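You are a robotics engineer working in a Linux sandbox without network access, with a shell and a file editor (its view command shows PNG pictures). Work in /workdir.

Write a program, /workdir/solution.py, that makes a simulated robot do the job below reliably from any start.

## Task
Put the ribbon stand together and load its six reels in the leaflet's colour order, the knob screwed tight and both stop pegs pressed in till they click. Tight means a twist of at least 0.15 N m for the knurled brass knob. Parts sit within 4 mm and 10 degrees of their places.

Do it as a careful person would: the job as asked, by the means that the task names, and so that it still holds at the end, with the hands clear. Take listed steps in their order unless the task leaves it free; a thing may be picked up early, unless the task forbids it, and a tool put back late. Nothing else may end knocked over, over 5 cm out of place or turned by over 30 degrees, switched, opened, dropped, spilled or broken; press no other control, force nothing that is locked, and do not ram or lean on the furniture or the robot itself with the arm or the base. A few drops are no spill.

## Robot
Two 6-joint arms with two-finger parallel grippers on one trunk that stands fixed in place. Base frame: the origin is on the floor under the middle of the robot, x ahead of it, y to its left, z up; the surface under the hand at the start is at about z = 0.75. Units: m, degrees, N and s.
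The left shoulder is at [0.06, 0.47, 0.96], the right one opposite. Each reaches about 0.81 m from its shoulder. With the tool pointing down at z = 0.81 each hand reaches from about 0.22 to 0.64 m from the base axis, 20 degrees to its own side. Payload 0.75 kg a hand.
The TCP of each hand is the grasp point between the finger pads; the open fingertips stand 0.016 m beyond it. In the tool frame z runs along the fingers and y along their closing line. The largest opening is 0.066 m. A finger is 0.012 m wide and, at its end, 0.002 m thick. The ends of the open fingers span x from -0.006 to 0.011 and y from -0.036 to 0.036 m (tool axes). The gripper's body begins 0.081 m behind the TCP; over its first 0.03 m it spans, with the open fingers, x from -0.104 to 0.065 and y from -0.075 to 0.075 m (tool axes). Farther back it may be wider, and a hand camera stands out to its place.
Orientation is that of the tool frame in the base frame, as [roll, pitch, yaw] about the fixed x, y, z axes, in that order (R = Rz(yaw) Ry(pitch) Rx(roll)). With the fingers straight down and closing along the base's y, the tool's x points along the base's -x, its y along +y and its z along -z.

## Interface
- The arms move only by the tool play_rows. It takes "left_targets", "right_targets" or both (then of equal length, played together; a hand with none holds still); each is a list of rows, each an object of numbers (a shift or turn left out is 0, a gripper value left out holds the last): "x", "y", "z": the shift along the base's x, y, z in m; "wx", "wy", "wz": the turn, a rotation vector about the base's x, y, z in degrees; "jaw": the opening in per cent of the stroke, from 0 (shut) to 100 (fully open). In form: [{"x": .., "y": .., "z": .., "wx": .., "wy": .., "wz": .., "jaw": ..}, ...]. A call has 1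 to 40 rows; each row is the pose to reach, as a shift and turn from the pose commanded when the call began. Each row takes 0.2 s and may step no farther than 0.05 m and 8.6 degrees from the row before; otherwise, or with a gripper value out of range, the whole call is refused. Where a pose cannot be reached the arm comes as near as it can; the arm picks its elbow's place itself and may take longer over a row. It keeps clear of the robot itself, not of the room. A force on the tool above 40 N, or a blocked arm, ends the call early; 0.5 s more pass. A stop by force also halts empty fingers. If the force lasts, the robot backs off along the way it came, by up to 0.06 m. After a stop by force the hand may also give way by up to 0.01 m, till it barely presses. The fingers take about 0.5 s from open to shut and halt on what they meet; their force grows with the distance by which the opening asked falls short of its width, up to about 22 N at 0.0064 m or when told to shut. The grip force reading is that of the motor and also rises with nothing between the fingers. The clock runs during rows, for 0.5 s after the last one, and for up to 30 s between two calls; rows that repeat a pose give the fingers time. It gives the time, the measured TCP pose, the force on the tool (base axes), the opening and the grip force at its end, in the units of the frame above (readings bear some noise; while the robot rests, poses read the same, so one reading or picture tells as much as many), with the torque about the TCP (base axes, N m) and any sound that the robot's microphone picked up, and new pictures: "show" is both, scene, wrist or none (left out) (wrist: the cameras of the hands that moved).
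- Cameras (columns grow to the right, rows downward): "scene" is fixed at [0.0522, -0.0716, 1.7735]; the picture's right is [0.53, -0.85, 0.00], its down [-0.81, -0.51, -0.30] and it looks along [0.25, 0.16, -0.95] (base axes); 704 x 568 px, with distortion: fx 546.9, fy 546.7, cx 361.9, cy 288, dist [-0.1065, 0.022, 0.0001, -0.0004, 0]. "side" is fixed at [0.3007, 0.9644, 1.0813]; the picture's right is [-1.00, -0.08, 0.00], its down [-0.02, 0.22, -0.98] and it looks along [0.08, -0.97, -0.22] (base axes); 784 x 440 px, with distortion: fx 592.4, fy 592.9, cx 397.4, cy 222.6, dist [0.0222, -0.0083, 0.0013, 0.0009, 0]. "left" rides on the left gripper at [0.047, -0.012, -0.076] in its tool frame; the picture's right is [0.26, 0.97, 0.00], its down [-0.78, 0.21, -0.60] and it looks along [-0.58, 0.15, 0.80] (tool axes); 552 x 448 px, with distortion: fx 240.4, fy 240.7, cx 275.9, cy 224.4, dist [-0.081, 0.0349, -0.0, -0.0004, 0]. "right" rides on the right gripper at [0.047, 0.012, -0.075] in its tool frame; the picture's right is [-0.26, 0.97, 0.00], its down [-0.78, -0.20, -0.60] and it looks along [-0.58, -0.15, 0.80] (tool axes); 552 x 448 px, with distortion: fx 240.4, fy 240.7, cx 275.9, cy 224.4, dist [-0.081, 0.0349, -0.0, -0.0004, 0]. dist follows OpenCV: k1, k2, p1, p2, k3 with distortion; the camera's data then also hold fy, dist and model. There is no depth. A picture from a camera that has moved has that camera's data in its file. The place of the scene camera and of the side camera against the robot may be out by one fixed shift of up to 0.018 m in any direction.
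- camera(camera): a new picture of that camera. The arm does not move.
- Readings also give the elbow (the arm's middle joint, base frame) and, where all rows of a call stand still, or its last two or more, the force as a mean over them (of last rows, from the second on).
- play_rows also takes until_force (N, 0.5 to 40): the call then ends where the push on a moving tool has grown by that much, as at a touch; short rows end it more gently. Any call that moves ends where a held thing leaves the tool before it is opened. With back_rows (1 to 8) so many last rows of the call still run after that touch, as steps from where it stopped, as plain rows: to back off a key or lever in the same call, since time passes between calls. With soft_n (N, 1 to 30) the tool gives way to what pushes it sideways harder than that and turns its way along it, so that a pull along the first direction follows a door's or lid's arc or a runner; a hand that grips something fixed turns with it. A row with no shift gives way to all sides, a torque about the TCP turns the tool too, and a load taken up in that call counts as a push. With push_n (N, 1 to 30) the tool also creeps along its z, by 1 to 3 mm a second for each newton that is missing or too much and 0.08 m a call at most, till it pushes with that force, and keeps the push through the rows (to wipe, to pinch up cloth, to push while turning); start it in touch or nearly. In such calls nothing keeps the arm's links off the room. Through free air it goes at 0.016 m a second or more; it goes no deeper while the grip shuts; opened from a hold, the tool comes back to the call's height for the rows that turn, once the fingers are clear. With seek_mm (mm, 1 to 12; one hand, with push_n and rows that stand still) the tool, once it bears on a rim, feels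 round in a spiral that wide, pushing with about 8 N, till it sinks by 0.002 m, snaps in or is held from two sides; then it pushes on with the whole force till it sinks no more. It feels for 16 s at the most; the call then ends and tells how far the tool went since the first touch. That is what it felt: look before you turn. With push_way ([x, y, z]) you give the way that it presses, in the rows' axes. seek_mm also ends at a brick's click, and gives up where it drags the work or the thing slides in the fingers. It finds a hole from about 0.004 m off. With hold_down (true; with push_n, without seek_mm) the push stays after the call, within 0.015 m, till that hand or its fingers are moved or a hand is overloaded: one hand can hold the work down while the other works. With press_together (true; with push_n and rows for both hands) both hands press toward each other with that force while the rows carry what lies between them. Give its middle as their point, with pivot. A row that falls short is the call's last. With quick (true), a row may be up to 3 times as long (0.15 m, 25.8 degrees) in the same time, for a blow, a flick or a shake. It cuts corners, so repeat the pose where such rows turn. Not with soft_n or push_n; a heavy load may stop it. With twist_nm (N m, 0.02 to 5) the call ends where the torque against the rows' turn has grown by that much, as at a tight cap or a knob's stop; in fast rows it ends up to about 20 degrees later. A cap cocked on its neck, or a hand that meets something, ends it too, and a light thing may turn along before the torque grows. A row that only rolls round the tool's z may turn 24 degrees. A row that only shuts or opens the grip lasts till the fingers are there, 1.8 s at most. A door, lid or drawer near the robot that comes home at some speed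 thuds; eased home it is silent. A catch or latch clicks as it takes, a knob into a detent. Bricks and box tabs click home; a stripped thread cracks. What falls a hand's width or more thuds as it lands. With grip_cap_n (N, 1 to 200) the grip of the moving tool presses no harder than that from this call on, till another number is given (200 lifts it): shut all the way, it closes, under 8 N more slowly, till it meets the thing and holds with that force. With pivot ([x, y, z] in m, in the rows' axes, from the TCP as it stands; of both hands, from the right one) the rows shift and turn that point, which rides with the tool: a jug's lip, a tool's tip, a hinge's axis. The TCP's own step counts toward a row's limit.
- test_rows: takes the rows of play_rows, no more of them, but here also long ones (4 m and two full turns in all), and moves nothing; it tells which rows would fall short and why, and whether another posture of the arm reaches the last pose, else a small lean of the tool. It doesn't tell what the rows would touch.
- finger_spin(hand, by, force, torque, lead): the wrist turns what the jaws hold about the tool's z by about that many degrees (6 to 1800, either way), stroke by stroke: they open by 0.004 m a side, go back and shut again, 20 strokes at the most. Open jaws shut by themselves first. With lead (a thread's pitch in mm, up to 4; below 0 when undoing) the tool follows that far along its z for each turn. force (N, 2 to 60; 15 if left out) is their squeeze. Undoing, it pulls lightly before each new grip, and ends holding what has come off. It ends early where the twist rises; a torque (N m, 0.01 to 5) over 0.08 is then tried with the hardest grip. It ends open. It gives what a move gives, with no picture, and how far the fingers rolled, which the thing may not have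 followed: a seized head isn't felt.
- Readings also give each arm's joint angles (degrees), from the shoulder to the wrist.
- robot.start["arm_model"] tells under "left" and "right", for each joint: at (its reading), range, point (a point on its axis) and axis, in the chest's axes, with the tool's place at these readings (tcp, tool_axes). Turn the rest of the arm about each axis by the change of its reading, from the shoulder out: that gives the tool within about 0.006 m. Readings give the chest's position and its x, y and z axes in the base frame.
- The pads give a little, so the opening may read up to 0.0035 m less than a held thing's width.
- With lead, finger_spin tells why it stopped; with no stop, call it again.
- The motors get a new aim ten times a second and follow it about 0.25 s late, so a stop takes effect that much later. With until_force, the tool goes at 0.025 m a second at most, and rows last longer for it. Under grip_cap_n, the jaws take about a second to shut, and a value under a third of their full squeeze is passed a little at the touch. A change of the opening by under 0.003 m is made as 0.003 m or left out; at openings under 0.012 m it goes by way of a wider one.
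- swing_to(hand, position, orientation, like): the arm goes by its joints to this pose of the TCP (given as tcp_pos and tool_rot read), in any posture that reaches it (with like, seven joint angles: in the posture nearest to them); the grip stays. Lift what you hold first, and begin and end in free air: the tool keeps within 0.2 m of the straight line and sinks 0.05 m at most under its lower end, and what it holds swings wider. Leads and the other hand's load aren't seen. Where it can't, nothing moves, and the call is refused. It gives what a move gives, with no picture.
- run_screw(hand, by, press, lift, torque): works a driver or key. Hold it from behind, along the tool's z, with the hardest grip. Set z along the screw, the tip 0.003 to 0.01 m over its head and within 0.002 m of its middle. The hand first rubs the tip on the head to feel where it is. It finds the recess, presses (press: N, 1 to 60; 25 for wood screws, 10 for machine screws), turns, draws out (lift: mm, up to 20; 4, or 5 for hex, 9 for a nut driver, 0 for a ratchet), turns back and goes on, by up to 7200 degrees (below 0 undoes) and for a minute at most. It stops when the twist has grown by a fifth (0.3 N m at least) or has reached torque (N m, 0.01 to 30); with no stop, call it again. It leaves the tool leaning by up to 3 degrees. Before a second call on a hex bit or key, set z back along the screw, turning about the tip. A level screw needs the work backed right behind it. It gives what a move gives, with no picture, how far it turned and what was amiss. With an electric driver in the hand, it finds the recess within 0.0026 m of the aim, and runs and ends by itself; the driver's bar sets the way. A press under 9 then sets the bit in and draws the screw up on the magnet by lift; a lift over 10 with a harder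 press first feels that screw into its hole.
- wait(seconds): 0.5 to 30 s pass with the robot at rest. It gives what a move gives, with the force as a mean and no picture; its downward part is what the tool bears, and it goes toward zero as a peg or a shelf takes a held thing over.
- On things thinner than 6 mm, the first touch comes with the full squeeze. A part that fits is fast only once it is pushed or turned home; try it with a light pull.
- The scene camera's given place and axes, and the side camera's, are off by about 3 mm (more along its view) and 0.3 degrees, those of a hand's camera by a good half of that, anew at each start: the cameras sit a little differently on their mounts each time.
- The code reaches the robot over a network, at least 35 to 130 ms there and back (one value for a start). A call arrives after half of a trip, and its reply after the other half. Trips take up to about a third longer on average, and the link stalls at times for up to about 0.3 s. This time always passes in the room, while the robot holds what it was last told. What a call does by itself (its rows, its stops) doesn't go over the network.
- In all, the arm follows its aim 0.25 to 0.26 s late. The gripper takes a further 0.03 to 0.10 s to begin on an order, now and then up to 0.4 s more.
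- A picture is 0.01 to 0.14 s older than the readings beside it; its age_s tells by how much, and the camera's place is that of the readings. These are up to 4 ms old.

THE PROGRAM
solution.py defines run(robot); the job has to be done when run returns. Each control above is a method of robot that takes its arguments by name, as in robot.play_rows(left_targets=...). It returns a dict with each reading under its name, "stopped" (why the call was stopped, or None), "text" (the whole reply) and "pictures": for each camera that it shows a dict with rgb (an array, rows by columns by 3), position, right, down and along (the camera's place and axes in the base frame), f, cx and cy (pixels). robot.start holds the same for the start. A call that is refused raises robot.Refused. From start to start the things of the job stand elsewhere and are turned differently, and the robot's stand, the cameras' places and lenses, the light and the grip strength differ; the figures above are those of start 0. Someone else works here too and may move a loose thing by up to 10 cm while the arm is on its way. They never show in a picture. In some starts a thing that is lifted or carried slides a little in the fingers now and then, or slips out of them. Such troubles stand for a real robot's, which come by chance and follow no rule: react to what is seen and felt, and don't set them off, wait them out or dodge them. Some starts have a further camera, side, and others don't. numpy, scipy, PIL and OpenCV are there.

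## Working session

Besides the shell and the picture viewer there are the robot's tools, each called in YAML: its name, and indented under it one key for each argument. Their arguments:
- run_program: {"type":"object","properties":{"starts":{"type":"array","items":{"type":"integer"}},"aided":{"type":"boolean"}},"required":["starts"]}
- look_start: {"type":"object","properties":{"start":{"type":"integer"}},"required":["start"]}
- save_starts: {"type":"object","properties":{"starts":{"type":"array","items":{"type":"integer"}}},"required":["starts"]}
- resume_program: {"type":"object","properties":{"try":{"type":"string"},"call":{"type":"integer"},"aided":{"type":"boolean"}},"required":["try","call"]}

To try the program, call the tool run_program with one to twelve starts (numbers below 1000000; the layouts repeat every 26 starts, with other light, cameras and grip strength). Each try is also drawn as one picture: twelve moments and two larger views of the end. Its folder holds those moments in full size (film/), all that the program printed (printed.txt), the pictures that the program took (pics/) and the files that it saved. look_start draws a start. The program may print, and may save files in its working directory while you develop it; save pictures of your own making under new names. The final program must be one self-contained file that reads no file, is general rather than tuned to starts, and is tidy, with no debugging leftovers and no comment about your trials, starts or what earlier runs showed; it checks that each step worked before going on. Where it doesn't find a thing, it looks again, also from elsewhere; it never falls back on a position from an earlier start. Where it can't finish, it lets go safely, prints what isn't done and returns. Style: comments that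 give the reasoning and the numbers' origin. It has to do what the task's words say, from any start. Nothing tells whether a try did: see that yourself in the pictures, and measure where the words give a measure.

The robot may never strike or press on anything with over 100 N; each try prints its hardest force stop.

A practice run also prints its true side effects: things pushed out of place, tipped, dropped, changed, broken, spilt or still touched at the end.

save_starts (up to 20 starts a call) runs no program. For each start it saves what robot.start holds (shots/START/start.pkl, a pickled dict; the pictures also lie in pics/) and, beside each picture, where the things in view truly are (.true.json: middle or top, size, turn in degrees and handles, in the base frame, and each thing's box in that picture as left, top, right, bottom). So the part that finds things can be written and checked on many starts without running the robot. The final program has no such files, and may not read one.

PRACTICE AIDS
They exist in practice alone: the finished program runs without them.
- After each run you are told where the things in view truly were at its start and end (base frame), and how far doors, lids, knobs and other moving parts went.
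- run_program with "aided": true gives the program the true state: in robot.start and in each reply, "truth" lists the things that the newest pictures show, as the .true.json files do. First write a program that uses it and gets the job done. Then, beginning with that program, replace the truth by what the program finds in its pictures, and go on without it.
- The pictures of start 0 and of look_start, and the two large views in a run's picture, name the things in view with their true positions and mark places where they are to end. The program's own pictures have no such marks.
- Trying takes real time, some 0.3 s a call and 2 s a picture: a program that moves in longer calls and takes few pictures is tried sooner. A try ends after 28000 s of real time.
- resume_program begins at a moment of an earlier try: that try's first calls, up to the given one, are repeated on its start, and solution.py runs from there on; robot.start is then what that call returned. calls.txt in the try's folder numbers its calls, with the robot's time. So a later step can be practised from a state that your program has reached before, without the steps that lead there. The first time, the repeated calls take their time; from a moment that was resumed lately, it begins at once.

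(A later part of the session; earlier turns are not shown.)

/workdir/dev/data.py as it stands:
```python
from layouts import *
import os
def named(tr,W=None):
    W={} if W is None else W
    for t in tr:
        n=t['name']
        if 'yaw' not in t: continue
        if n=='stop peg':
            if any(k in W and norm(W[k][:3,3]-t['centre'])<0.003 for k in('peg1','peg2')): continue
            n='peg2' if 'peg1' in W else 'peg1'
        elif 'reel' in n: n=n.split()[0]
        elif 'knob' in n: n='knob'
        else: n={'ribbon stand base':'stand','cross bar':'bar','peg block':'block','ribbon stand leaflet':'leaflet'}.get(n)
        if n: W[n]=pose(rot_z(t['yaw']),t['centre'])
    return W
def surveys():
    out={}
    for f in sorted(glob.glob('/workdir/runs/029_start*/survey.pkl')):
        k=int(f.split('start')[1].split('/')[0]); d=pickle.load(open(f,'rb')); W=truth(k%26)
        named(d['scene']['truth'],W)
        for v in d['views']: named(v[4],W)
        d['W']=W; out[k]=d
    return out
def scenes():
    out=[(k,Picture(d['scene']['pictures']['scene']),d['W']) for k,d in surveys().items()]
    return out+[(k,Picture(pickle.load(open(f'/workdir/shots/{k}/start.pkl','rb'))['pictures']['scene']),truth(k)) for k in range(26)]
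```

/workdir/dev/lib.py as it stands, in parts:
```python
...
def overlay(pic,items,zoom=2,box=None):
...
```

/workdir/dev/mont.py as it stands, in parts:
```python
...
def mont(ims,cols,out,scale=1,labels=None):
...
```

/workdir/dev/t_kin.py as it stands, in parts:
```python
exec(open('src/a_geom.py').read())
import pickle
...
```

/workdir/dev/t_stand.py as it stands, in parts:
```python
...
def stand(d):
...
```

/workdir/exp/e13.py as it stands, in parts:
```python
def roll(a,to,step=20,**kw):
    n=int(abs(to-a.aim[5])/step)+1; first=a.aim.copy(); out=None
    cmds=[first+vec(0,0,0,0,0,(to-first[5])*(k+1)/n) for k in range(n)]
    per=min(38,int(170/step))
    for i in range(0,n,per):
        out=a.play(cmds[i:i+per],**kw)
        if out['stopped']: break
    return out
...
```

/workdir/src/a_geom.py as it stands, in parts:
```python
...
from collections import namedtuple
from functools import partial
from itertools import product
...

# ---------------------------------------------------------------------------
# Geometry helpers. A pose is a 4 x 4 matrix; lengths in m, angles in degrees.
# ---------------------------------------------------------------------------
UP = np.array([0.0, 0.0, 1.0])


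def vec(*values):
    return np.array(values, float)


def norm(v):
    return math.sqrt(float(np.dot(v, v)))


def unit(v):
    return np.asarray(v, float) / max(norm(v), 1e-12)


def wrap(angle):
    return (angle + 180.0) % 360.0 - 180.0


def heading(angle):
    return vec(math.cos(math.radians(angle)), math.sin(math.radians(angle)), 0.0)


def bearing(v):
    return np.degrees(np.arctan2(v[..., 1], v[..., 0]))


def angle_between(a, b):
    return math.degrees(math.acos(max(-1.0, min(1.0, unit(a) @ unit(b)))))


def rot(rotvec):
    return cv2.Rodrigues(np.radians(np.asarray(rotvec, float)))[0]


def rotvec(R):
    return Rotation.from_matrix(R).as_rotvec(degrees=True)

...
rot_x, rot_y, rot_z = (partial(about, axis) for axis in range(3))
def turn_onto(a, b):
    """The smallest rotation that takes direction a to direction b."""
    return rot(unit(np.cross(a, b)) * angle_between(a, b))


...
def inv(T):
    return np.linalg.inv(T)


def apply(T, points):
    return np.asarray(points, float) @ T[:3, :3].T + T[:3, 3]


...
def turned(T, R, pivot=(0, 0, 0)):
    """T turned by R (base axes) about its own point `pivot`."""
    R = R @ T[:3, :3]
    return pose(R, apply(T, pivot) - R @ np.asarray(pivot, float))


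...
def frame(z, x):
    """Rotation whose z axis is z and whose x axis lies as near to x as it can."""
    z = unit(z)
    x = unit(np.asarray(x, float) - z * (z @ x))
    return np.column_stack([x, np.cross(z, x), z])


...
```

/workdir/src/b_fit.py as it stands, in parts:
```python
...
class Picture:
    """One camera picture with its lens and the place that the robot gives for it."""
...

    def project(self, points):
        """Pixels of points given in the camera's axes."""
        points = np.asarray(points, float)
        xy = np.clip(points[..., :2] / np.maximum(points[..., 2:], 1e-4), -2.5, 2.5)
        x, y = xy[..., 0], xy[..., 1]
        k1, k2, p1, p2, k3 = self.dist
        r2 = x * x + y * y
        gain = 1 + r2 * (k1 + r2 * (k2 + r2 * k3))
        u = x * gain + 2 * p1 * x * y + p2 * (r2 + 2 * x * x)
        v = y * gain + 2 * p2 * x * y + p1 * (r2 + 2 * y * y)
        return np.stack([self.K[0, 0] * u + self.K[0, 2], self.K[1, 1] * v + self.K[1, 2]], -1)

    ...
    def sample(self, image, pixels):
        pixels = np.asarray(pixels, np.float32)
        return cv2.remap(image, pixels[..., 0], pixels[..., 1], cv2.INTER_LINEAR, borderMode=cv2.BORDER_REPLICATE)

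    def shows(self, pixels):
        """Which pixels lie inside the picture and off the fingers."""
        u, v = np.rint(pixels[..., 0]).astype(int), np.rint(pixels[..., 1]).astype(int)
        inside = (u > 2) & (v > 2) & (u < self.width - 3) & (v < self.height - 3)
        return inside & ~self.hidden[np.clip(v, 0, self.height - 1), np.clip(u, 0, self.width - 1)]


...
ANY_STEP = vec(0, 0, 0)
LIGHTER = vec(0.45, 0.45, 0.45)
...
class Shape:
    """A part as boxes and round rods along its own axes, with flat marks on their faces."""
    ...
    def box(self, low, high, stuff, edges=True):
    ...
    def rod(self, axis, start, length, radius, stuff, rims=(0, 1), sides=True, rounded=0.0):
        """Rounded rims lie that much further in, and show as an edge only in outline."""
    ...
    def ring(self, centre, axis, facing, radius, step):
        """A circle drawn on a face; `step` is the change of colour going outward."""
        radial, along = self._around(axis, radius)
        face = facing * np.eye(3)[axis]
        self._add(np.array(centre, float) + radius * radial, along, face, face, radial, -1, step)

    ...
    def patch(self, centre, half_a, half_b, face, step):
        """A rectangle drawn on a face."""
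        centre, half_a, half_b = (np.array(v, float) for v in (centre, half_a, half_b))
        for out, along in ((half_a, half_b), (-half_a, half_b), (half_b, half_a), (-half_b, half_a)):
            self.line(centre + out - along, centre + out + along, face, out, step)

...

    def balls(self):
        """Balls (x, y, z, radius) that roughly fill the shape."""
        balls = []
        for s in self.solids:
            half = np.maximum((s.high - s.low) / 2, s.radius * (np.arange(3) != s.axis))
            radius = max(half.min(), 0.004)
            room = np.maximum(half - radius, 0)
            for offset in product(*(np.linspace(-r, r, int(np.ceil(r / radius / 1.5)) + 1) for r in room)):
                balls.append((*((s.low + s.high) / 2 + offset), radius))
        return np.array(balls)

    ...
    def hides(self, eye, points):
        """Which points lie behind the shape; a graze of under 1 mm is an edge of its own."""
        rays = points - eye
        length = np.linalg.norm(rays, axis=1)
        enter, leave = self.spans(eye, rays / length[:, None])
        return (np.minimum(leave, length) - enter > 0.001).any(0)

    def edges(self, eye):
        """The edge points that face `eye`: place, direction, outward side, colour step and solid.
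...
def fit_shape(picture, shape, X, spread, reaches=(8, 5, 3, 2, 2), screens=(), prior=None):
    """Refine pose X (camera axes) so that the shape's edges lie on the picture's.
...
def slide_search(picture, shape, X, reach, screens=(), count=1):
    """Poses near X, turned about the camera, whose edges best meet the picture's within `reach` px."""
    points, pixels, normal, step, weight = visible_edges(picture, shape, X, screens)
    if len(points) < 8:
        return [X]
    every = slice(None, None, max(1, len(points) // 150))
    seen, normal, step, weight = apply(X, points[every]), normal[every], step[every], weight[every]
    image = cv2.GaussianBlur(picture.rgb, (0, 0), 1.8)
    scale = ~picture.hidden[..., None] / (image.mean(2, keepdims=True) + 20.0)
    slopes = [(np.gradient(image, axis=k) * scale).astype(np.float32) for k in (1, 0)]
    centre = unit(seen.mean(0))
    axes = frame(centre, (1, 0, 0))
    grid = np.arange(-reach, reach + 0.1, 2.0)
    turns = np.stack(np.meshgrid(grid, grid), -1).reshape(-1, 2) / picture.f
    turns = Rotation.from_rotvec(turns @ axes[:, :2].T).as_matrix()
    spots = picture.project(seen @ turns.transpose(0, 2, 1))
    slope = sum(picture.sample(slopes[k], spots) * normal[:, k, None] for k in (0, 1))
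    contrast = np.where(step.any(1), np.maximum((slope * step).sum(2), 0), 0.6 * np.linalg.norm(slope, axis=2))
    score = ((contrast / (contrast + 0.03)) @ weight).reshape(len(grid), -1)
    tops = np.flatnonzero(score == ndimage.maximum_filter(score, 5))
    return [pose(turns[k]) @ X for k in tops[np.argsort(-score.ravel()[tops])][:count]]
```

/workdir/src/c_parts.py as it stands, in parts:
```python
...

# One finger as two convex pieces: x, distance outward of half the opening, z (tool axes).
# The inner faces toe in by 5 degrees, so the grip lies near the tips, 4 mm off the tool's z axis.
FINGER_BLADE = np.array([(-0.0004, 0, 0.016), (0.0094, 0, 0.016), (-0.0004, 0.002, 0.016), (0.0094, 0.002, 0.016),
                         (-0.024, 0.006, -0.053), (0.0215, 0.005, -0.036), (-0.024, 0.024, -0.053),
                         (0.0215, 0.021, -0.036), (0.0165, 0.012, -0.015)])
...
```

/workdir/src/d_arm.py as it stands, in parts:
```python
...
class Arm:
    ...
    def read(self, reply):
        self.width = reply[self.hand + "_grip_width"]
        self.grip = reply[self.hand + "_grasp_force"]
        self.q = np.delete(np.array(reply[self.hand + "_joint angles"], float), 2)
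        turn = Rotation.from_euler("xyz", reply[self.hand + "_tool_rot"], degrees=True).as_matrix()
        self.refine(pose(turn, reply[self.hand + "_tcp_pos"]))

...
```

View /workdir/v/a.png

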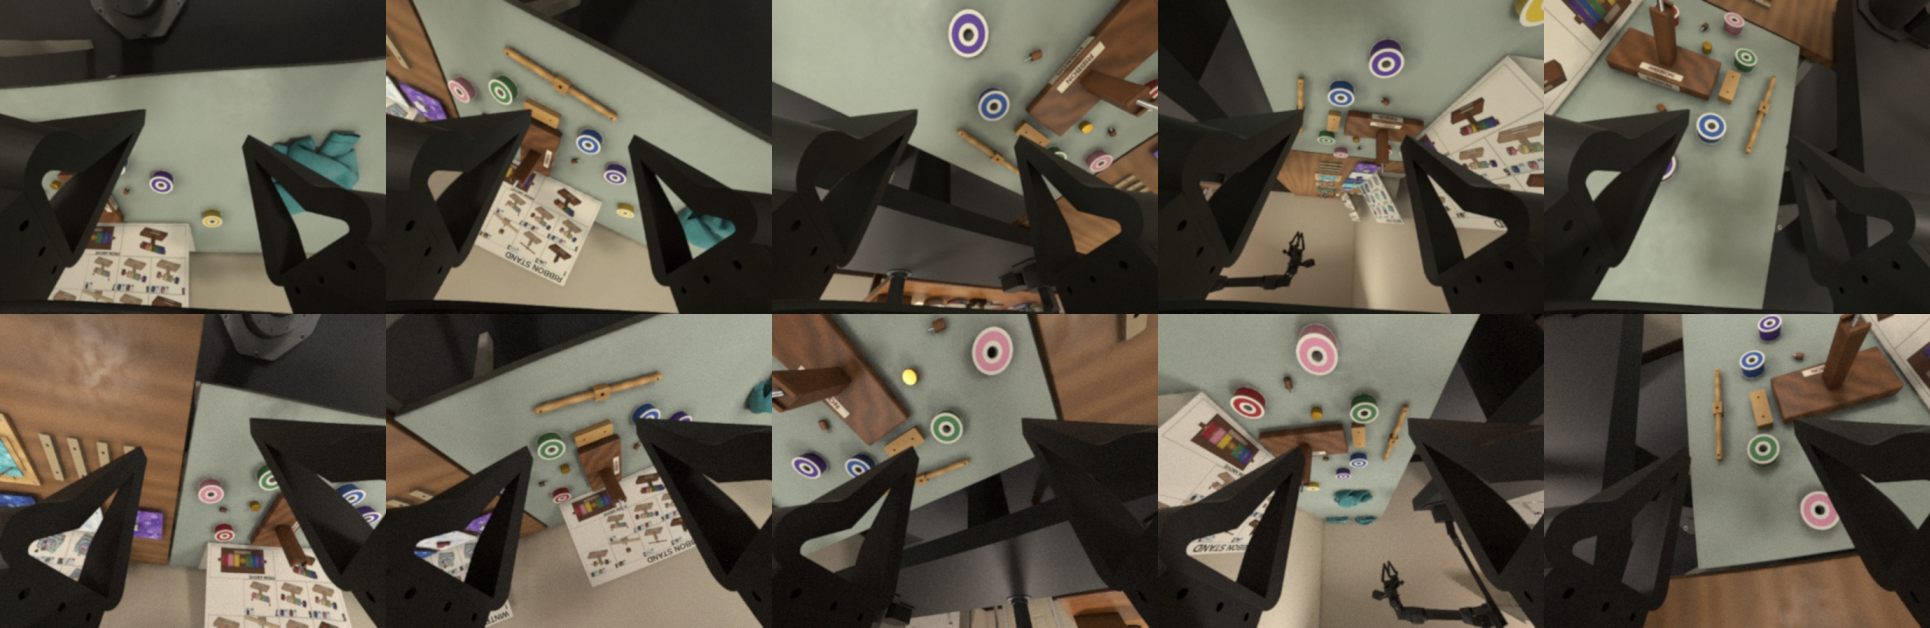

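```bash
cd /workdir && python3 - <<'E'
s=open('src/c_parts.py').read()
tail=s[s.index("# One finger as two convex pieces"):]
head='''# ---------------------------------------------------------------------------
# The kit's parts and the robot's fingers, as measured in close pictures.
# ---------------------------------------------------------------------------
TABLE = 0.75
PLATE_TOP = 0.023   # the plate stands on 3 mm feet
SEAT = 0.115        # top of the post, above the table
STUD_TOP = 0.141
HUB_HEIGHT = 0.016
BAR_AXIS = SEAT + HUB_HEIGHT / 2
BAR_END, PEG_HOLE, ROD_RADIUS = 0.113, 0.104, 0.006
REEL_PLACES = (0.028, 0.0545, 0.081)    # from the bar's middle, to scale off the leaflet's view from above
REEL_RADIUS, REEL_WIDTH = 0.027, 0.024
KNOB_RADIUS, KNOB_HEIGHT = 0.0109, 0.0168
PEG_RADIUS, PEG_HEAD, PEG_PIN = 0.0065, 0.0157, 0.0104
PEG_TIP = vec(0, 0, -PEG_HEAD / 2 - PEG_PIN)


def stand_shape():
    """Origin under the post on the table, x along the plate, the label toward -y."""
    shape = Shape()
    shape.box((-0.0996, -0.0495, 0.0035), (0.0996, 0.0495, PLATE_TOP), "walnut")
    shape.box((-0.0119, -0.0169, PLATE_TOP), (0.0119, 0.0169, SEAT), "walnut")
    shape.box((-0.0119, -0.0169, SEAT), (0.0119, -0.011, SEAT + 0.006), "walnut")
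    shape.box((-0.0119, 0.011, SEAT), (0.0119, 0.0169, SEAT + 0.006), "walnut")
    shape.patch((0, -0.035, PLATE_TOP), (0.0405, 0, 0), (0, 0.0072, 0), UP, -LIGHTER)
    shape.patch((0, -0.0495, 0.013), (0.0405, 0, 0), (0, 0, 0.007), vec(0, -1, 0), -LIGHTER)
    return shape.rod(2, (0, 0, SEAT), STUD_TOP - SEAT, 0.0028, "steel", rims=(1,))


def bar_shape():
    """Origin in the middle of the hub, x along the bar, z along its holes."""
    shape = Shape().box((-0.013, -0.010, -HUB_HEIGHT / 2), (0.013, 0.010, HUB_HEIGHT / 2), "beech")
    for end in (-1, 1):
        # Each arm ends in a 3 mm chamfer; a thinner stub stands for it.
        shape.rod(0, (0.013 if end > 0 else -0.110, 0, 0), 0.097, ROD_RADIUS, "beech", rims=())
        shape.rod(0, (0.110 if end > 0 else -BAR_END, 0, 0), 0.003, 0.0037, "beech", rims=(int(end > 0),), sides=False)
        shape.ring((end * PEG_HOLE, 0, ROD_RADIUS - 0.0001), 2, 1, 0.0018, LIGHTER)
    shape.ring((0, 0, HUB_HEIGHT / 2), 2, 1, 0.0032, LIGHTER)
    return shape


def reel_shape():
    """Origin in the middle, z along the bore. Each white flange bears a ring in the ribbon's colour."""
    shape = Shape().rod(2, (0, 0, -REEL_WIDTH / 2), REEL_WIDTH, REEL_RADIUS, "card", rims=(), sides=False)
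    for face, (radius, step) in product((-1, 1), ((REEL_RADIUS, ANY_STEP), (0.02275, LIGHTER), (0.013, -LIGHTER))):
        shape.ring((0, 0, face * REEL_WIDTH / 2), 2, face, radius, step)
    return shape


def knob_shape():
    """Origin in the middle, the closed end toward +z."""
    return Shape(0.0012).rod(2, (0, 0, -KNOB_HEIGHT / 2), KNOB_HEIGHT, KNOB_RADIUS, "brass", rounded=0.0003)


def peg_shape():
    """Origin in the middle of the head, the pin toward -z."""
    shape = Shape(0.001).rod(2, (0, 0, -PEG_HEAD / 2), PEG_HEAD, PEG_RADIUS, "walnut", rounded=0.0003)
    return shape.rod(2, PEG_TIP, PEG_PIN, 0.00185, "steel", rims=(0,), rounded=0.0002)


def block_shape():
    """The kit's spare block with two holes, which stays where it is. Origin in the middle."""
    shape = Shape().box((-0.04, -0.015, -0.008), (0.04, 0.015, 0.008), "beech")
    for end in (-1, 1):
        shape.ring((end * 0.025, 0, 0.008), 2, 1, 0.0018, LIGHTER)
    return shape


'''
kinds='''# ---------------------------------------------------------------------------
# How each kind of part lies on the table, and how it may be taken from there.
# ---------------------------------------------------------------------------
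# Colours as log(R/G), log(B/G) and log brightness, each less the table's. Brass may glint.
TONES = dict(purple=[(0.29, 0.75, -0.5)], blue=[(-0.38, 0.55, -0.25)], green=[(-0.42, -0.34, -0.35)],
             yellow=[(0.08, -0.6, 0.15)], pink=[(0.27, 0.1, 0.1)], red=[(1.03, 0.09, -0.6)],
             walnut=[(0.34, -0.22, -0.6)], beech=[(0.25, -0.36, -0.09)],
             brass=[(0.29, -1.04, -0.5), (0.1, -0.6, 0.3), (0.05, -0.15, 0.55)])
RIBBONS = ("purple", "blue", "green", "yellow", "pink", "red")
ALL_ROUND = tuple(range(0, 360, 15))
LYING = frame((-1, 0, 0), UP)       # a round part on its side, its -z end toward +x

# `part` is the part's pose in tool axes. Only a `final` hold suits the way onto the stand.
Hold = namedtuple("Hold", "part cost final")


def tool_turn(direction, tilt=0.0, lean=0.0):
    """The fingers down, then tilted toward `direction` (camera low) and leant across it."""
    return rot_z(direction) @ rot_y(-tilt) @ rot_x(lean) @ np.diag([-1.0, 1.0, -1.0])


class Rest:
    """One way to lie on the table, at yaw 0.

    From above it shows as a `blob` (length, width, height). A search tries `turns` of the
    blob's yaw; `spins` are the yaws at which the part is the same as before.
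    """

    def __init__(self, turn, height, blob, turns=(0,), spins=(0,)):
        self.pose, self.blob, self.turns, self.spins = pose(turn, (0, 0, height)), blob, turns, spins
        self.holds = []

    def at(self, x, y, yaw):
        return pose(rot_z(yaw), np.stack(np.broadcast_arrays(x, y, TABLE), -1)) @ self.pose

    def taken(self, directions, tilts, lowest, final=False, cost=0.0, lean=0.0, across=0.004, height=None):
        """Add holds, the earlier tilts preferred, whose fingertips stay `lowest` above the table.

        The part's middle (or its point at `height`) lies at tool x = `across`, at most 8 mm into the fingers.
        """
        point = self.pose[:3, 3] if height is None else vec(0, 0, height)
        for direction, (rank, tilt) in product(directions, enumerate(tilts)):
            R = tool_turn(direction, tilt, lean)
            dip = min((FINGER_BLADE[:2, 0] - across) * R[2, 0])
            depth = max(0.008, FINGER_BLADE[0, 2] + (point[2] + dip - lowest) / R[2, 2])
            tool = pose(R, point - R @ (across, 0, depth))
            self.holds.append(Hold(inv(tool) @ self.pose, cost + 0.15 * rank, final))
        return self


# `widths` are the openings that a good grip reads, `opening` is the one to approach with,
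# and `share` is the least share of its edges that a picture must show to count.
Kind = namedtuple("Kind", "shape rests widths opening share")

# The camera or its bracket meets the table at tilts past 48 and -42 degrees.
STAND = Kind(stand_shape(), [
    Rest(None, 0.0, (0.2, 0.1, PLATE_TOP), turns=(0, 180))
    .taken((90, -90), (45, 30, 60, 72, -45, -60, -72, 80), 0, height=0.095)
    .taken((0, 180), (45, 30, 60, 72, -45, -60, -72, 80), 0, height=0.095, cost=0.3)
    .taken((90, -90), (72, 60, -72), 0, height=0.065, cost=1.0)], (0.020, 0.036), 0.06, 0.35)

# The fingertips must stay above the post's cheeks, which reach 6 mm up the hub.
BAR = Kind(bar_shape(), [
    Rest(None, HUB_HEIGHT / 2, (0.226, 0.012, 0.012), spins=(0, 180))
    .taken((0,), (0, 12, -12, 24, -24, 36, -36), 0.0075, True)
    .taken((0,), (0, 12, -12, 24, -24), 0.0075, True, 1.0, lean=14)
    .taken((0,), (0, 12, -12, 24, -24), 0.0075, True, 1.0, lean=-14)], (0.016, 0.022), 0.032, 0.4)

# The knob is screwed by rolling the wrist, so it lies on the tool's axis, the fingertips well above the hub.
KNOB = Kind(knob_shape(), [
    Rest(None, KNOB_HEIGHT / 2, (0.02, 0.02, 0.014), spins=ALL_ROUND)
    .taken((0,), (0,), 0.006, True, across=0.001)
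    .taken((0,), (0, 15, 30, -15, 42, -30), 0.003)], (0.0185, 0.024), 0.038, 0.45)

# Reels and pegs go on with the tool turned by a right angle and the camera on top. The more
# they were tilted when taken, the higher the arm then stays above the table.
REEL = Kind(reel_shape(), [
    Rest(None, REEL_WIDTH / 2, (0.042, 0.042, REEL_WIDTH), spins=ALL_ROUND)
    .taken((0,), (28, 20, 36), 0.0028, True)
    .taken((0,), (0, -20, 43, -34), 0.0028, cost=0.2)], (0.049, 0.056), 0.066, 0.5)

PEG = Kind(peg_shape(), [
    Rest(LYING, PEG_RADIUS, (0.014, 0.014, 0.008), turns=tuple(range(0, 360, 30)))
    .taken((0,), (20, 28, 12, 36), 0.0024, True, across=0.0045)
    .taken((0, 180), (20, 0, 32, -20, 43, -34), 0.0024, cost=0.2, across=0.0045)
    .taken((25, -25, 155, -155), (20, 32, 43), 0.0024, cost=3.0, across=0.0045)], (0.009, 0.021), 0.028, 0.4)

BLOCK = Kind(block_shape(), [Rest(None, 0.008, (0.08, 0.03, 0.016), spins=(0, 180))], None, None, 0.4)


class Thing:
    """One part: where it is, and what carries it (nothing, an arm or another part)."""

    def __init__(self, name, kind, colour):
        self.name, self.kind, self.shape, self.colour = name, kind, kind.shape, colour
        self.rest, self.carrier, self.local = kind.rests[0], None, None

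    @property
    def pose(self):
        return self.local if self.carrier is None else self.carrier.pose @ self.local

    def put(self, T, carrier=None):
        self.carrier, self.local = carrier, T if carrier is None else inv(carrier.pose) @ T

    def rides(self, carrier):
        return self.carrier is carrier or (isinstance(self.carrier, Thing) and self.carrier.rides(carrier))

    def levelled(self, T, pivot=(0, 0, 0)):
        """T turned about its own point `pivot` till it lies as the part rests."""
        return turned(T, turn_onto(T[:3, :3] @ self.rest.pose[2, :3], UP), pivot)

    def yaw(self):
        return float(bearing(self.pose[:3, :3] @ self.rest.pose[0, :3]))


'''
open('src/c_parts.py','w').write(head+tail.rstrip('\n')+'\n\n\n'+kinds)
s=open('src/b_fit.py').read()
s=s.replace('''    def project(self, points):
        """Pixels''','''    @cached_property
    def slopes(self):
        """The colours' slopes along columns and rows, as a share of the brightness."""
        image = cv2.GaussianBlur(self.rgb, (0, 0), 1.8)
        scale = ~self.hidden[..., None] / (image.mean(2, keepdims=True) + 20.0)
        return [(np.gradient(image, axis=k) * scale).astype(np.float32) for k in (1, 0)]

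    def project(self, points):
        """Pixels''')
s=s.replace('''    image = cv2.GaussianBlur(picture.rgb, (0, 0), 1.8)
    scale = ~picture.hidden[..., None] / (image.mean(2, keepdims=True) + 20.0)
    slopes = [(np.gradient(image, axis=k) * scale).astype(np.float32) for k in (1, 0)]
    centre = unit(seen.mean(0))
    axes = frame(centre, (1, 0, 0))
''','''    axes = frame(seen.mean(0), (1, 0, 0))
''').replace("picture.sample(slopes[k], spots)","picture.sample(picture.slopes[k], spots)")
open('src/b_fit.py','w').write(s)
s=open('src/a_geom.py').read()
s=s.replace("from functools import partial","from functools import cached_property, partial")
open('src/a_geom.py','w').write(s)
E
cat > src/d_find.py <<'E'
# ---------------------------------------------------------------------------
# Finding parts: a blob of the right colour and size seen from above, then a fit of its edges.
# ---------------------------------------------------------------------------
GRID = 0.002
CELLS = np.stack(np.meshgrid(np.arange(0.16, 0.80, GRID), np.arange(-0.50, 0.70, GRID), [TABLE], indexing="ij"),
                 -1)[:, :, 0]      # all of the table that a hand can reach

# How far a fit may stray from its guess: turns (degrees) about x, y, z and shifts (m) along them.
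ON_TABLE = vec(1, 1, 10, 0.01, 0.01, 0.002)     # base axes; the arm's own error is the only tilt
ROUGH = vec(6, 6, 10, 0.03, 0.03, 0.03)         # base axes, before the arm's offsets are known
IN_HAND = vec(2, 6, 2, 0.003, 0.001, 0.003)     # tool axes; the pads set all but the turn about y


def cell_of(points):
    index = np.rint((points[..., :2] - CELLS[0, 0, :2]) / GRID).astype(int)
    return tuple(np.moveaxis(np.clip(index, 0, np.array(CELLS.shape[:2]) - 1), -1, 0))


def top_view(picture, height):
    """The picture's colours on the level plane `height` above the table, and where it shows that plane."""
    seen = apply(inv(picture.place), CELLS + height * UP)
    pixels = picture.project(seen)
    # Past 58 degrees off its axis the lens model folds back into the picture.
    shown = picture.shows(pixels) & (np.hypot(seen[..., 0], seen[..., 1]) < 1.6 * seen[..., 2])
    return picture.sample(picture.soft, pixels), shown


def table_colour(pictures):
    """The commonest colour between the two arms."""
    middle = (np.abs(CELLS[..., 0] - 0.45) < 0.15) & (np.abs(CELLS[..., 1]) < 0.3)
    views = [top_view(picture, 0.0) for picture in pictures]
    return np.median(np.vstack([colours[shown & middle] for colours, shown in views]), axis=0)


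def tones(picture, height):
    colours, shown = top_view(picture, height)
    r, g, b = np.moveaxis(np.log(colours / picture.table + 0.02), -1, 0)
    return np.stack([r - g, b - g, (r + g + b) / 3], -1).astype(np.float32), shown


def likeness(tone, colour):
    """From 0 to 1. Cameras differ in saturation, so strong colours get more leeway; shadows halve the light."""
    best = 0.0
    for a, b, v in TONES[colour]:
        hue = ((tone[..., 0] - a) ** 2 + (tone[..., 1] - b) ** 2) / (0.07 + 0.27 * math.hypot(a, b)) ** 2
        best = np.maximum(best, np.exp(-0.5 * (hue + (tone[..., 2] - v) ** 2 / 0.45 ** 2)))
    return best.astype(np.float32)


def rectangle(length, width, yaw, size):
    offsets = np.arange(-size, size + 1) * GRID
    u, v = np.moveaxis(np.stack(np.meshgrid(offsets, offsets, indexing="ij"), -1) @ rot_z(yaw)[:2, :2], -1, 0)
    return (np.clip((length / 2 - np.abs(u)) / GRID + 0.5, 0, 1) * np.clip((width / 2 - np.abs(v)) / GRID + 0.5, 0, 1))


def blobs(like, length, width, allowed, count):
    """The best places (x, y, yaw, score) for a rectangle that is `like` inside and not so around."""
    size = int((math.hypot(length, width) / 2 + 0.012) / GRID)
    yaws = np.arange(0, 180, min(30.0, math.degrees(0.016 / length))) if length > 1.2 * width else [0.0]
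    score, best_yaw = np.zeros_like(like), np.zeros_like(like)
    for yaw in yaws:
        inside = rectangle(length, width, yaw, size)
        around = rectangle(length + 0.02, width + 0.02, yaw, size) - rectangle(length + 0.008, width + 0.008, yaw, size)
        response = cv2.filter2D(like, -1, inside / inside.sum() - around / around.sum(), borderType=cv2.BORDER_CONSTANT)
        best_yaw[response > score] = yaw
        score = np.maximum(score, response)
    tops = (score == ndimage.maximum_filter(score, 15)) & allowed & (score > max(0.1, 0.4 * score[allowed].max(initial=0)))
    order = np.argsort(-score[tops])[:count]
    return np.column_stack([CELLS[tops][:, :2], best_yaw[tops], score[tops]])[order]


def covered(picture, bodies, height=0.0):
    """The cells that (shape, pose) bodies hide in the picture."""
    points = (CELLS[::2, ::2] + height * UP).reshape(-1, 3)
    hidden = np.zeros(len(points), bool)
    for shape, T in bodies:
        hidden |= shape.hides(apply(inv(T), picture.place[:3, 3]), apply(inv(T), points))
    hidden = hidden.reshape(CELLS[::2, ::2].shape[:2]).astype(np.uint8)
    return cv2.resize(hidden, CELLS.shape[1::-1], interpolation=cv2.INTER_NEAREST) > 0


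def fit_part(picture, shape, guess, spread, reach=0.0, bodies=(), axes=np.eye(3), tries=3):
    """Fit a shape near its guessed pose, which may be `reach` m out. The fit's `pose` is in the base frame.

    `spread` is given in `axes`; `bodies` are the other things, as (shape, pose).
    """
    X = inv(picture.place) @ guess
    share = (guess[:3, :3].T @ axes) ** 2
    spread = np.sqrt(np.concatenate([share @ spread[:3] ** 2, share @ spread[3:] ** 2]))
    screens = [(other, inv(picture.place) @ T) for other, T in bodies]
    screens = [(other, Y) for other, Y in screens
               if angle_between(X[:3, 3], Y[:3, 3]) < shape.apparent(X) + other.apparent(Y) + 3.0]
    pixels = min(40.0, reach * picture.f / norm(X[:3, 3]))
    starts = slide_search(picture, shape, X, pixels, screens, tries) if pixels > 3 else [X]
    reaches = (8, 6, 4, 3, 2, 2) if norm(X[:3, 3]) < picture.f / 1000 else (4, 3, 2, 2)
    fit = max((fit_shape(picture, shape, start, spread, reaches, screens, X) for start in starts),
              key=lambda fit: fit.amount)
    fit.pose = picture.place @ fit.X
    return fit


def search(picture, thing, bodies, rests, spread=ON_TABLE, near=None, within=1.0):
    """The best fit of a part anywhere on the table (or `within` m of `near`) off the other bodies, or None."""
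    best = None
    for rest in rests:
        length, width, height = rest.blob
        tone, shown = tones(picture, height)
        allowed = shown & ~covered(picture, bodies if spread is ON_TABLE else (), 0.002)
        if near is not None:
            allowed &= np.linalg.norm((CELLS - near)[..., :2], axis=-1) < within
        for x, y, yaw, score in blobs(likeness(tone, thing.colour) * shown, length, width, allowed, 3):
            for turn in rest.turns:
                fit = fit_part(picture, thing.shape, rest.at(x, y, yaw + turn), spread, 0.008, bodies, tries=1)
                fit.rest, fit.merit = rest, fit.share * math.sqrt(score)
                if fit.share > thing.kind.share and (best is None or fit.merit > best.merit):
                    best = fit
    return best


# The leaflet lies on a desk that slopes at 54 degrees. Its view from above, drawn to 0.635 of
# full size with the label toward the reader, has the bar this far from the sheet's middle.
LEAFLET_SLOPE, LEAFLET_SIZE, PANEL, PANEL_SCALE = 54.0, (0.42, 0.328), vec(0.10, -0.11, 0.0), 0.635
PANEL_HEIGHT = (LEAFLET_SIZE[1] / 2 + PANEL[1]) * math.sin(math.radians(LEAFLET_SLOPE))


def read_leaflet(picture):
    """The six colours as drawn from the stand's -x end to its +x end, and the sheet's pose; or None."""
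    tone, shown = tones(picture, PANEL_HEIGHT)
    maps = np.dstack([cv2.GaussianBlur(likeness(tone, colour) * shown, (0, 0), 1.5) for colour in RIBBONS])
    places = PANEL_SCALE * np.concatenate([-vec(*REEL_PLACES[::-1]), REEL_PLACES])
    best = (0.0,)
    for yaw in np.arange(-135.0, -44.0, 2.0):
        shifts = np.outer(places / GRID, heading(yaw))
        stack = np.array([np.roll(maps, (-round(dx), -round(dy)), (0, 1)) for dx, dy, _ in shifts])
        score = np.sqrt(stack.max(0)).sum(-1) + np.sqrt(stack.max(-1)).sum(0)
        i, j = np.unravel_index(score.argmax(), score.shape)
        best = max(best, (score[i, j], yaw, i, j, stack[:, i, j]), key=lambda entry: entry[0])
    _, yaw, i, j, match = best
    slots, colours = linear_sum_assignment(-match)
    if np.sort(match[slots, colours])[1] < 0.15:
        return None
    R = rot_z(yaw) @ rot_x(LEAFLET_SLOPE)
    return [RIBBONS[k] for k in colours], pose(R, CELLS[i, j] + PANEL_HEIGHT * UP - R @ PANEL)


E
git mv -k src/d_arm.py src/e_arm.py 2>/dev/null || mv src/d_arm.py src/e_arm.py
python3 - <<'E'
s=open('/workdir/src/b_fit.py').read()
s=s.replace('''    def balls(self):
        """Balls (x, y, z, radius) that roughly fill the shape."""''','''    def apparent(self, X):
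        """Half the angle that the shape fills at most, seen at pose X."""
        size = max(norm(np.maximum(np.abs(s.low), np.abs(s.high))) + s.radius for s in self.solids)
        return 180.0 if size > norm(X[:3, 3]) else math.degrees(math.asin(size / norm(X[:3, 3])))

    def balls(self):
        """Balls (x, y, z, radius) that roughly fill the shape."""''')
open('/workdir/src/b_fit.py','w').write(s)
E
cat > dev/t_scene.py <<'E'
from data import *
np.set_printoptions(precision=2)
def kit():
    return [Thing('stand',STAND,'walnut')]+[Thing(c,REEL,c) for c in RIBBONS]+[Thing('bar',BAR,'beech'),Thing('block',BLOCK,'beech'),Thing('knob',KNOB,'brass'),Thing('peg1',PEG,'walnut'),Thing('peg2',PEG,'walnut')]
LEAF=Shape().box((-.22,-.175,-.2),(.22,.175,0.005),'card',edges=False)
for k,P,W in scenes()[:int(sys.argv[1])]:
    t0=time.time(); P.table=table_colour([P]); r=read_leaflet(P); t1=time.time()
    bodies=[(LEAF,r[1])] if r else []; out=[]; D={}
    for t in kit():
        f=search(P,t,bodies,t.kind.rests)
        if f is None: out.append(t.name+':NONE'); continue
        t.put(f.pose); bodies.append((t.shape,f.pose)); D[t.name]=(t,f)
    sh=np.median([D[c][1].pose[:3,3]-W[c][:3,3] for c in RIBBONS if c in D and c in W],0)
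    for n,(t,f) in D.items():
        c=[m for m in W if m.rstrip('12')==n.rstrip('12')]
        if not c: out.append(f'{n}:?{f.share:.2f}'); continue
        m=min(c,key=lambda m:norm(W[m][:2,3]+sh[:2]-f.pose[:2,3])); e=norm(W[m][:2,3]+sh[:2]-f.pose[:2,3])*1000
        dy=wrap(t.yaw()-bearing(W[m][:3,0]))
        if n in('bar','block'): dy=wrap(2*dy)/2
        out.append(f'{n[:2]}{f.share*100:.0f}'+(f'!{e:.0f}' if e>(9 if 'peg' in n else 4) else '')+(f'/{dy:.0f}' if n in('stand','bar','block','peg1','peg2') else ''))
    lf='' if not r or 'leaflet' not in W else f"{(r[1][:3,3]-sh-W['leaflet'][:3,3])*1000//1} {wrap(bearing(r[1][:3,0])-bearing(W['leaflet'][:3,0])):.0f}"
    print(k,r and ''.join(c[:2] for c in r[0]),lf,' '.join(out),f'{t1-t0:.0f}+{time.time()-t1:.0f}s')
E
cd dev && python3 t_scene.py 12
```

```text
27 publgryepire  st87/-179 pu57!589 bl100 gr100 ye100 pi100 re100 ba99/1 bl92/0 kn100 pe77/167 pe78/-179 4+4s
29 publgryepire [-9. -3. -1.] -4 pink:NONE st95/1 pu100 bl100 gr100 ye100 re100 ba95/-0 bl78/0 kn100 pe93/179 pe79/-179 3+4s
30 publgryepire [ 1. -8. -1.] -7 st86/-0 pu50!354 bl100 gr100 ye100 pi100 re100 ba98/-0 bl95/0 kn100 pe94/-174 pe85/164 4+4s
32 publgryepire [-11.  -2.   0.] -4 purple:NONE st96/-0 bl100 gr100 ye100 pi100 re100 ba98/-1 bl94/-0 kn100 pe98/-180 pe88/-176 3+4s
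33 publgryepire [-12.   0.   0.] 0 yellow:NONE st93/-0 pu100 bl100 gr100 pi100 re100 ba94/0 bl70/0 kn100 pe92/-179 pe82/179 4+4s
37 publgryepire [  2. -10.  -1.] -8 st96/-0 pu52!634 bl100 gr100 ye100 pi100 re100 ba96/-1 bl87/-0 kn84 pe96/178 pe93/-179 4+4s
38 publgryepire [ 1. -8. -1.] -8 st95/1 pu51!653 bl100 gr100 ye100 pi100 re100 ba98/-0 bl91/0 kn85 pe94/175 pe71/167 4+4s
40 publgryepire [-10.   1.  -1.] -1 purple:NONE st95/0 bl100 gr100 ye100 pi100 re100 ba97/0 bl94/0 kn97 pe95/-175 pe87/-175 4+4s
44 publgryepire [-6. -5. -1.] -5 purple:NONE st98/0 bl100 gr100 ye100 pi100 re100 ba98/-0 bl81/-0 kn100 pe85/179 pe87/-150 4+4s
45 publgryepire [-3. -5. -1.] -5 pink:NONE st87/1 pu57!645 bl100 gr100 ye100 re100 ba99/0 bl93/1 kn100 pe98/175 pe96/-172 4+4s
46 publgryepire [-19.   6.   0.] 5 purple:NONE st91/0 bl100 gr100 ye100 pi100 re100 ba99/1 bl94/0 kn100 pe97/180 pe96/-177 4+4s
51 publgryepire [-7.  0.  0.] -3 purple:NONE st97/0 bl100 gr100 ye100 pi100 re100 ba94/0 bl89/0 kn54 pe96/172 pe76/-168 4+4s
```

```bash
cd /workdir/dev && cat > t_tone.py <<'E'
from data import *
np.set_printoptions(precision=2)
S={}
for k,P,W in scenes()[:12]:
    P.table=table_colour([P]); tone,shown=tones(P,.024)
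    for c in RIBBONS:
        f=fit_part(P,REEL.shape,pose(None,W[c][:3,3]),vec(1,1,1,.02,.02,.002),0.025)
        t=np.arange(0,6.28,.2); pts=f.pose[:3,3]+0.018*np.column_stack([np.cos(t),np.sin(t),0*t])
        S.setdefault(c,[]).append(np.median(tone[cell_of(pts)],0))
        if c=='purple' or k in(29,33):
            b=blobs(likeness(tone,c)*shown,.042,.042,shown,3); print(k,c,f.pose[:2,3],b[:,[0,1,3]].ravel())
for c,v in S.items(): print(c,np.min(v,0),np.median(v,0),np.max(v,0))
E
python3 t_tone.py
```

```text
27 purple [0.53 0.19] [ 0.62 -0.42  0.45  0.69 -0.38  0.43  0.69 -0.42  0.41]
29 purple [0.26 0.25] [ 0.26  0.25  0.41  0.47 -0.42  0.4   0.54 -0.37  0.39]
29 blue [0.39 0.27] [0.39 0.27 0.39 0.6  0.03 0.19]
29 green [ 0.29 -0.22] [ 0.29 -0.22  0.39  0.6   0.01  0.22]
29 yellow [0.48 0.34] [ 0.48  0.33  0.4   0.6  -0.02  0.24  0.31  0.01  0.21]
29 pink [ 0.48 -0.05] [ 0.45 -0.05  0.3   0.78 -0.32  0.21  0.51 -0.39  0.19]
29 red [ 0.41 -0.25] [ 0.41 -0.25  0.3   0.6  -0.06  0.28]
30 purple [ 0.57 -0.09] [ 0.52 -0.48  0.45  0.59 -0.48  0.43  0.59 -0.44  0.43]
32 purple [0.41 0.3 ] [ 0.6  -0.38  0.51  0.67 -0.34  0.47  0.67 -0.38  0.47]
33 purple [0.42 0.21] [ 0.42  0.21  0.28  0.57 -0.43  0.28  0.54 -0.39  0.27]
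33 blue [0.5  0.21] [0.5  0.21 0.35]
33 green [ 0.34 -0.25] [ 0.34 -0.25  0.38]
33 yellow [0.29 0.27] [ 0.29  0.28  0.45  0.36 -0.06  0.2   0.36 -0.1   0.19]
33 pink [ 0.52 -0.18] [ 0.51 -0.17  0.49]
33 red [ 0.53 -0.27] [ 0.53 -0.27  0.33  0.62 -0.23  0.19]
37 purple [0.45 0.18] [ 0.57 -0.45  0.36  0.5  -0.48  0.34  0.57 -0.48  0.34]
38 purple [0.51 0.26] [ 0.56 -0.43  0.43  0.64 -0.38  0.41  0.63 -0.42  0.39]
40 purple [0.3 0.3] [ 0.53 -0.37  0.37  0.46 -0.33  0.33  0.48 -0.33  0.33]
44 purple [0.39 0.15] [ 0.63 -0.48  0.47  0.55 -0.48  0.38  0.55 -0.43  0.34]
45 purple [0.47 0.28] [ 0.64 -0.35  0.44  0.57 -0.39  0.42  0.64 -0.39  0.41]
46 purple [0.48 0.18] [ 0.52 -0.33  0.35  0.54 -0.28  0.32  0.52 -0.28  0.32]
51 purple [0.32 0.33] [ 0.52 -0.37  0.42  0.58 -0.37  0.4   0.59 -0.32  0.39]
purple [ 0.25  0.66 -0.39] [ 0.28  0.73 -0.24] [ 0.33  0.83 -0.19]
blue [-0.39  0.48 -0.34] [-0.35  0.54 -0.23] [-0.28  0.6  -0.17]
green [-0.45 -0.37 -0.6 ] [-0.39 -0.33 -0.43] [-0.36 -0.29 -0.28]
yellow [ 0.05 -0.81 -0.36] [ 0.12 -0.68  0.09] [ 0.17 -0.02  0.19]
pink [ 0.04 -0.02 -0.27] [0.37 0.17 0.14] [0.42 0.2  0.24]
red [ 0.9   0.05 -0.71] [ 0.96  0.08 -0.57] [ 1.06  0.13 -0.44]
```

```bash
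cd /workdir/dev && cat > t_tone.py <<'E'
from data import *
np.set_printoptions(precision=2)
ims=[]
for k,P,W in scenes()[:12]:
    if k not in (29,33,45): continue
    c='yellow' if k==33 else 'pink'
    P.table=table_colour([P]); tone,shown=tones(P,.024)
    x,y,_,s=blobs(likeness(tone,c)*shown,.042,.042,shown,3)[0]
    G=REEL.rests[0].at(x,y,0); f=fit_part(P,REEL.shape,G,ON_TABLE,0.008,tries=1); print(f.share,f.pose[:3,3],G[:3,3],0.008*P.f/norm(f.X[:3,3]))
    c0=P.project(f.X[:3,3]); box=[*(c0-35),*(c0+35)]
    ims+=[overlay(P,[(REEL.shape,inv(P.place)@G)],5,box)[:340,:340],overlay(P,[(REEL.shape,f.X)],5,box)[:340,:340]]
mont(ims,6,'/workdir/v/a.png',0.9)
E
python3 t_tone.py
```

```text
0.4154779341525212 [ 0.44 -0.05  0.76] [ 0.45 -0.05  0.76] 4.142761598444161
0.4067997448259103 [0.29 0.27 0.76] [0.29 0.28 0.76] 4.203712733411711
0.4628142967637916 [0.31 0.01 0.76] [0.33 0.01 0.76] 3.9598851928285668
```

View /workdir/v/a.png

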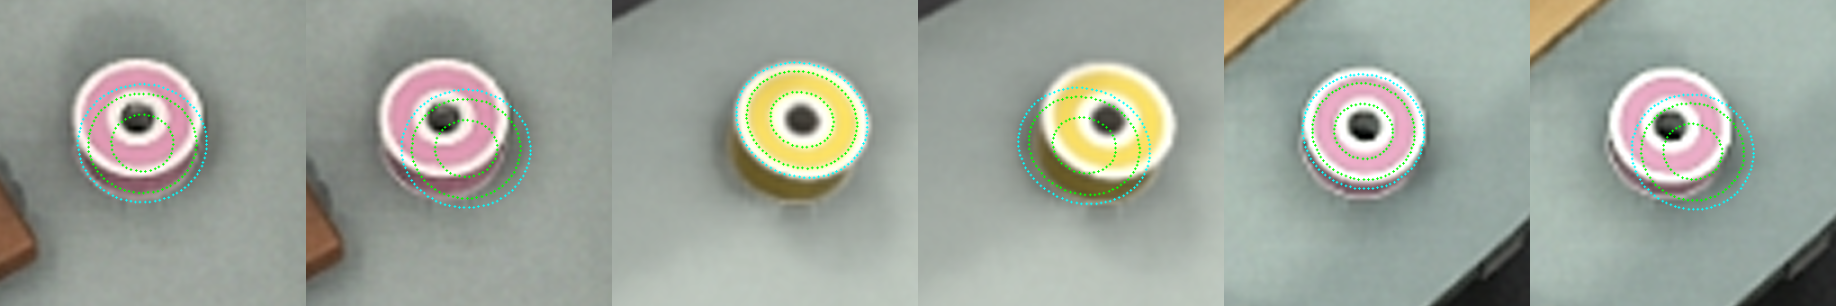

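```bash
cd /workdir && python3 - <<'E'
s=open('src/d_find.py').read()
s=s.replace('''    starts = slide_search(picture, shape, X, pixels, screens, tries) if pixels > 3 else [X]
''','''    starts = [X] + (slide_search(picture, shape, X, pixels, screens, tries) if pixels > 3 else [])
''')
s=s.replace('''def blobs(like, length, width, allowed, count):
    """The best places (x, y, yaw, score) for a rectangle that is `like` inside and not so around."""''','''def blobs(like, ground, length, width, allowed, count):
    """The best places (x, y, yaw, score) for a rectangle that is `like` inside and has `ground` around it."""''')
s=s.replace('''        response = cv2.filter2D(like, -1, inside / inside.sum() - around / around.sum(), borderType=cv2.BORDER_CONSTANT)
''','''        response = cv2.filter2D(like, -1, inside / inside.sum() - around / around.sum())
        response *= 0.3 + 0.7 * cv2.filter2D(ground, -1, around / around.sum())
''')
s=s.replace('''blobs(likeness(tone, thing.colour) * shown, length, width, allowed, 3):
''','''blobs(likeness(tone, thing.colour) * shown, greyness(tone), length, width, allowed, 3):
''').replace("spread, 0.008, bodies, tries=1)","spread, 0.012, bodies, tries=2)")
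s=s.replace('''def rectangle(''','''def greyness(tone):
    """From 0 to 1: how like the table the hue is, in light or shadow."""
    return np.exp(-0.5 * (tone[..., 0] ** 2 + tone[..., 1] ** 2) / 0.11 ** 2)


def rectangle(''')
s=s.replace('''    R = rot_z(yaw) @ rot_x(LEAFLET_SLOPE)
    return [RIBBONS[k] for k in colours], pose(R, CELLS[i, j] + PANEL_HEIGHT * UP - R @ PANEL)
''','''    # The short row gives the yaw to some 8 degrees; the sheet's edges give it better.
    turns = [rot_z(yaw + more) @ rot_x(LEAFLET_SLOPE) for more in range(-12, 13, 3)]
    fits = [fit_part(picture, LEAFLET, pose(R, CELLS[i, j] + PANEL_HEIGHT * UP - R @ PANEL),
                     vec(0.3, 0.3, 2, 0.01, 0.01, 0.002), 0.015, tries=1) for R in turns]
    return [RIBBONS[k] for k in colours], max(fits, key=lambda fit: fit.amount).pose
''')
s=s.replace('''PANEL_HEIGHT = (LEAFLET_SIZE[1] / 2 + PANEL[1]) * math.sin(math.radians(LEAFLET_SLOPE))
''','''PANEL_HEIGHT = (LEAFLET_SIZE[1] / 2 + PANEL[1]) * math.sin(math.radians(LEAFLET_SLOPE))
LEAFLET = Shape(0.005).box((-0.215, -0.168, -0.2), (0.215, 0.168, 0.0), "card", edges=False)
LEAFLET.patch((0, 0, 0), (LEAFLET_SIZE[0] / 2, 0, 0), (0, LEAFLET_SIZE[1] / 2, 0), UP, -LIGHTER)
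LEAFLET.patch(PANEL, (0.1 * PANEL_SCALE, 0, 0), (0, 0.05 * PANEL_SCALE, 0), UP, LIGHTER)
''')
open('src/d_find.py','w').write(s)
s=open('src/c_parts.py').read()
s=s.replace('''    for face, (radius, step) in product((-1, 1), ((REEL_RADIUS, ANY_STEP), (0.02275, LIGHTER), (0.013, -LIGHTER))):
''','''    rings = ((REEL_RADIUS, ANY_STEP), (0.02275, LIGHTER), (0.013, -LIGHTER), (BORE_RADIUS, LIGHTER))
    for face, (radius, step) in product((-1, 1), rings):
''').replace("REEL_RADIUS, REEL_WIDTH = 0.027, 0.024","REEL_RADIUS, REEL_WIDTH, BORE_RADIUS = 0.027, 0.024, 0.007")
open('src/c_parts.py','w').write(s)
E
cat > dev/t_leaf.py <<'E'
from data import *
np.set_printoptions(precision=1)
ims=[]
for k,P,W in scenes()[1:7]:
    P.table=table_colour([P]); r=read_leaflet(P)
    sh=np.median([fit_part(P,REEL.shape,pose(None,W[c][:3,3]),vec(1,1,1,.02,.02,.002),0.025).pose[:3,3]-W[c][:3,3] for c in RIBBONS],0)
    print(k,(r[1][:3,3]-sh-W['leaflet'][:3,3])*1000,wrap(bearing(r[1][:3,0])-bearing(W['leaflet'][:3,0])))
    ims.append(overlay(P,[(LEAFLET,inv(P.place)@r[1])],2.6,'auto')[:800,:800])
mont(ims,3,'/workdir/v/a.png',0.75)
# bore radius
S=surveys(); best={}
for k,d in list(S.items())[:3]:
  for h,q,w,p,tr in d['views']:
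    P=Picture(p); P.table=table_colour([P])
    for c in ('red','blue','purple','green'):
        f=search(P,Thing(c,REEL,c),(),REEL.rests,ROUGH)
        if f and f.share>.8 and norm(f.X[:3,3])<.27:
            for r in np.arange(6,8.1,.25):
                s=Shape(); s.ring((0,0,.012),2,1,r/1000,LIGHTER); a=score(P,s,f.X); best.setdefault(r,[]).append(a[0]/a[1])
print({r:round(np.mean(v),3) for r,v in best.items()},len(v:=best[7]))
E
cd dev; python3 t_leaf.py
```

```text
29 [-7.5  2.5 20.7] -0.7792259057465287
30 [-39.4   5.7  -1.1] 1.252152985018995
32 [-32.2   1.1 -14.5] -0.795857123214148
33 [-2.1 -1.8  6.8] -0.25847395328048606
37 [-7.8  0.6 18.3] -1.0347053678184182
38 [-11.3   1.4  27.4] 1.145680756313169
{np.float64(6.0): np.float64(0.809), np.float64(6.25): np.float64(0.82), np.float64(6.5): np.float64(0.82), np.float64(6.75): np.float64(0.81), np.float64(7.0): np.float64(0.791), np.float64(7.25): np.float64(0.764), np.float64(7.5): np.float64(0.728), np.float64(7.75): np.float64(0.68), np.float64(8.0): np.float64(0.629)} 3
```

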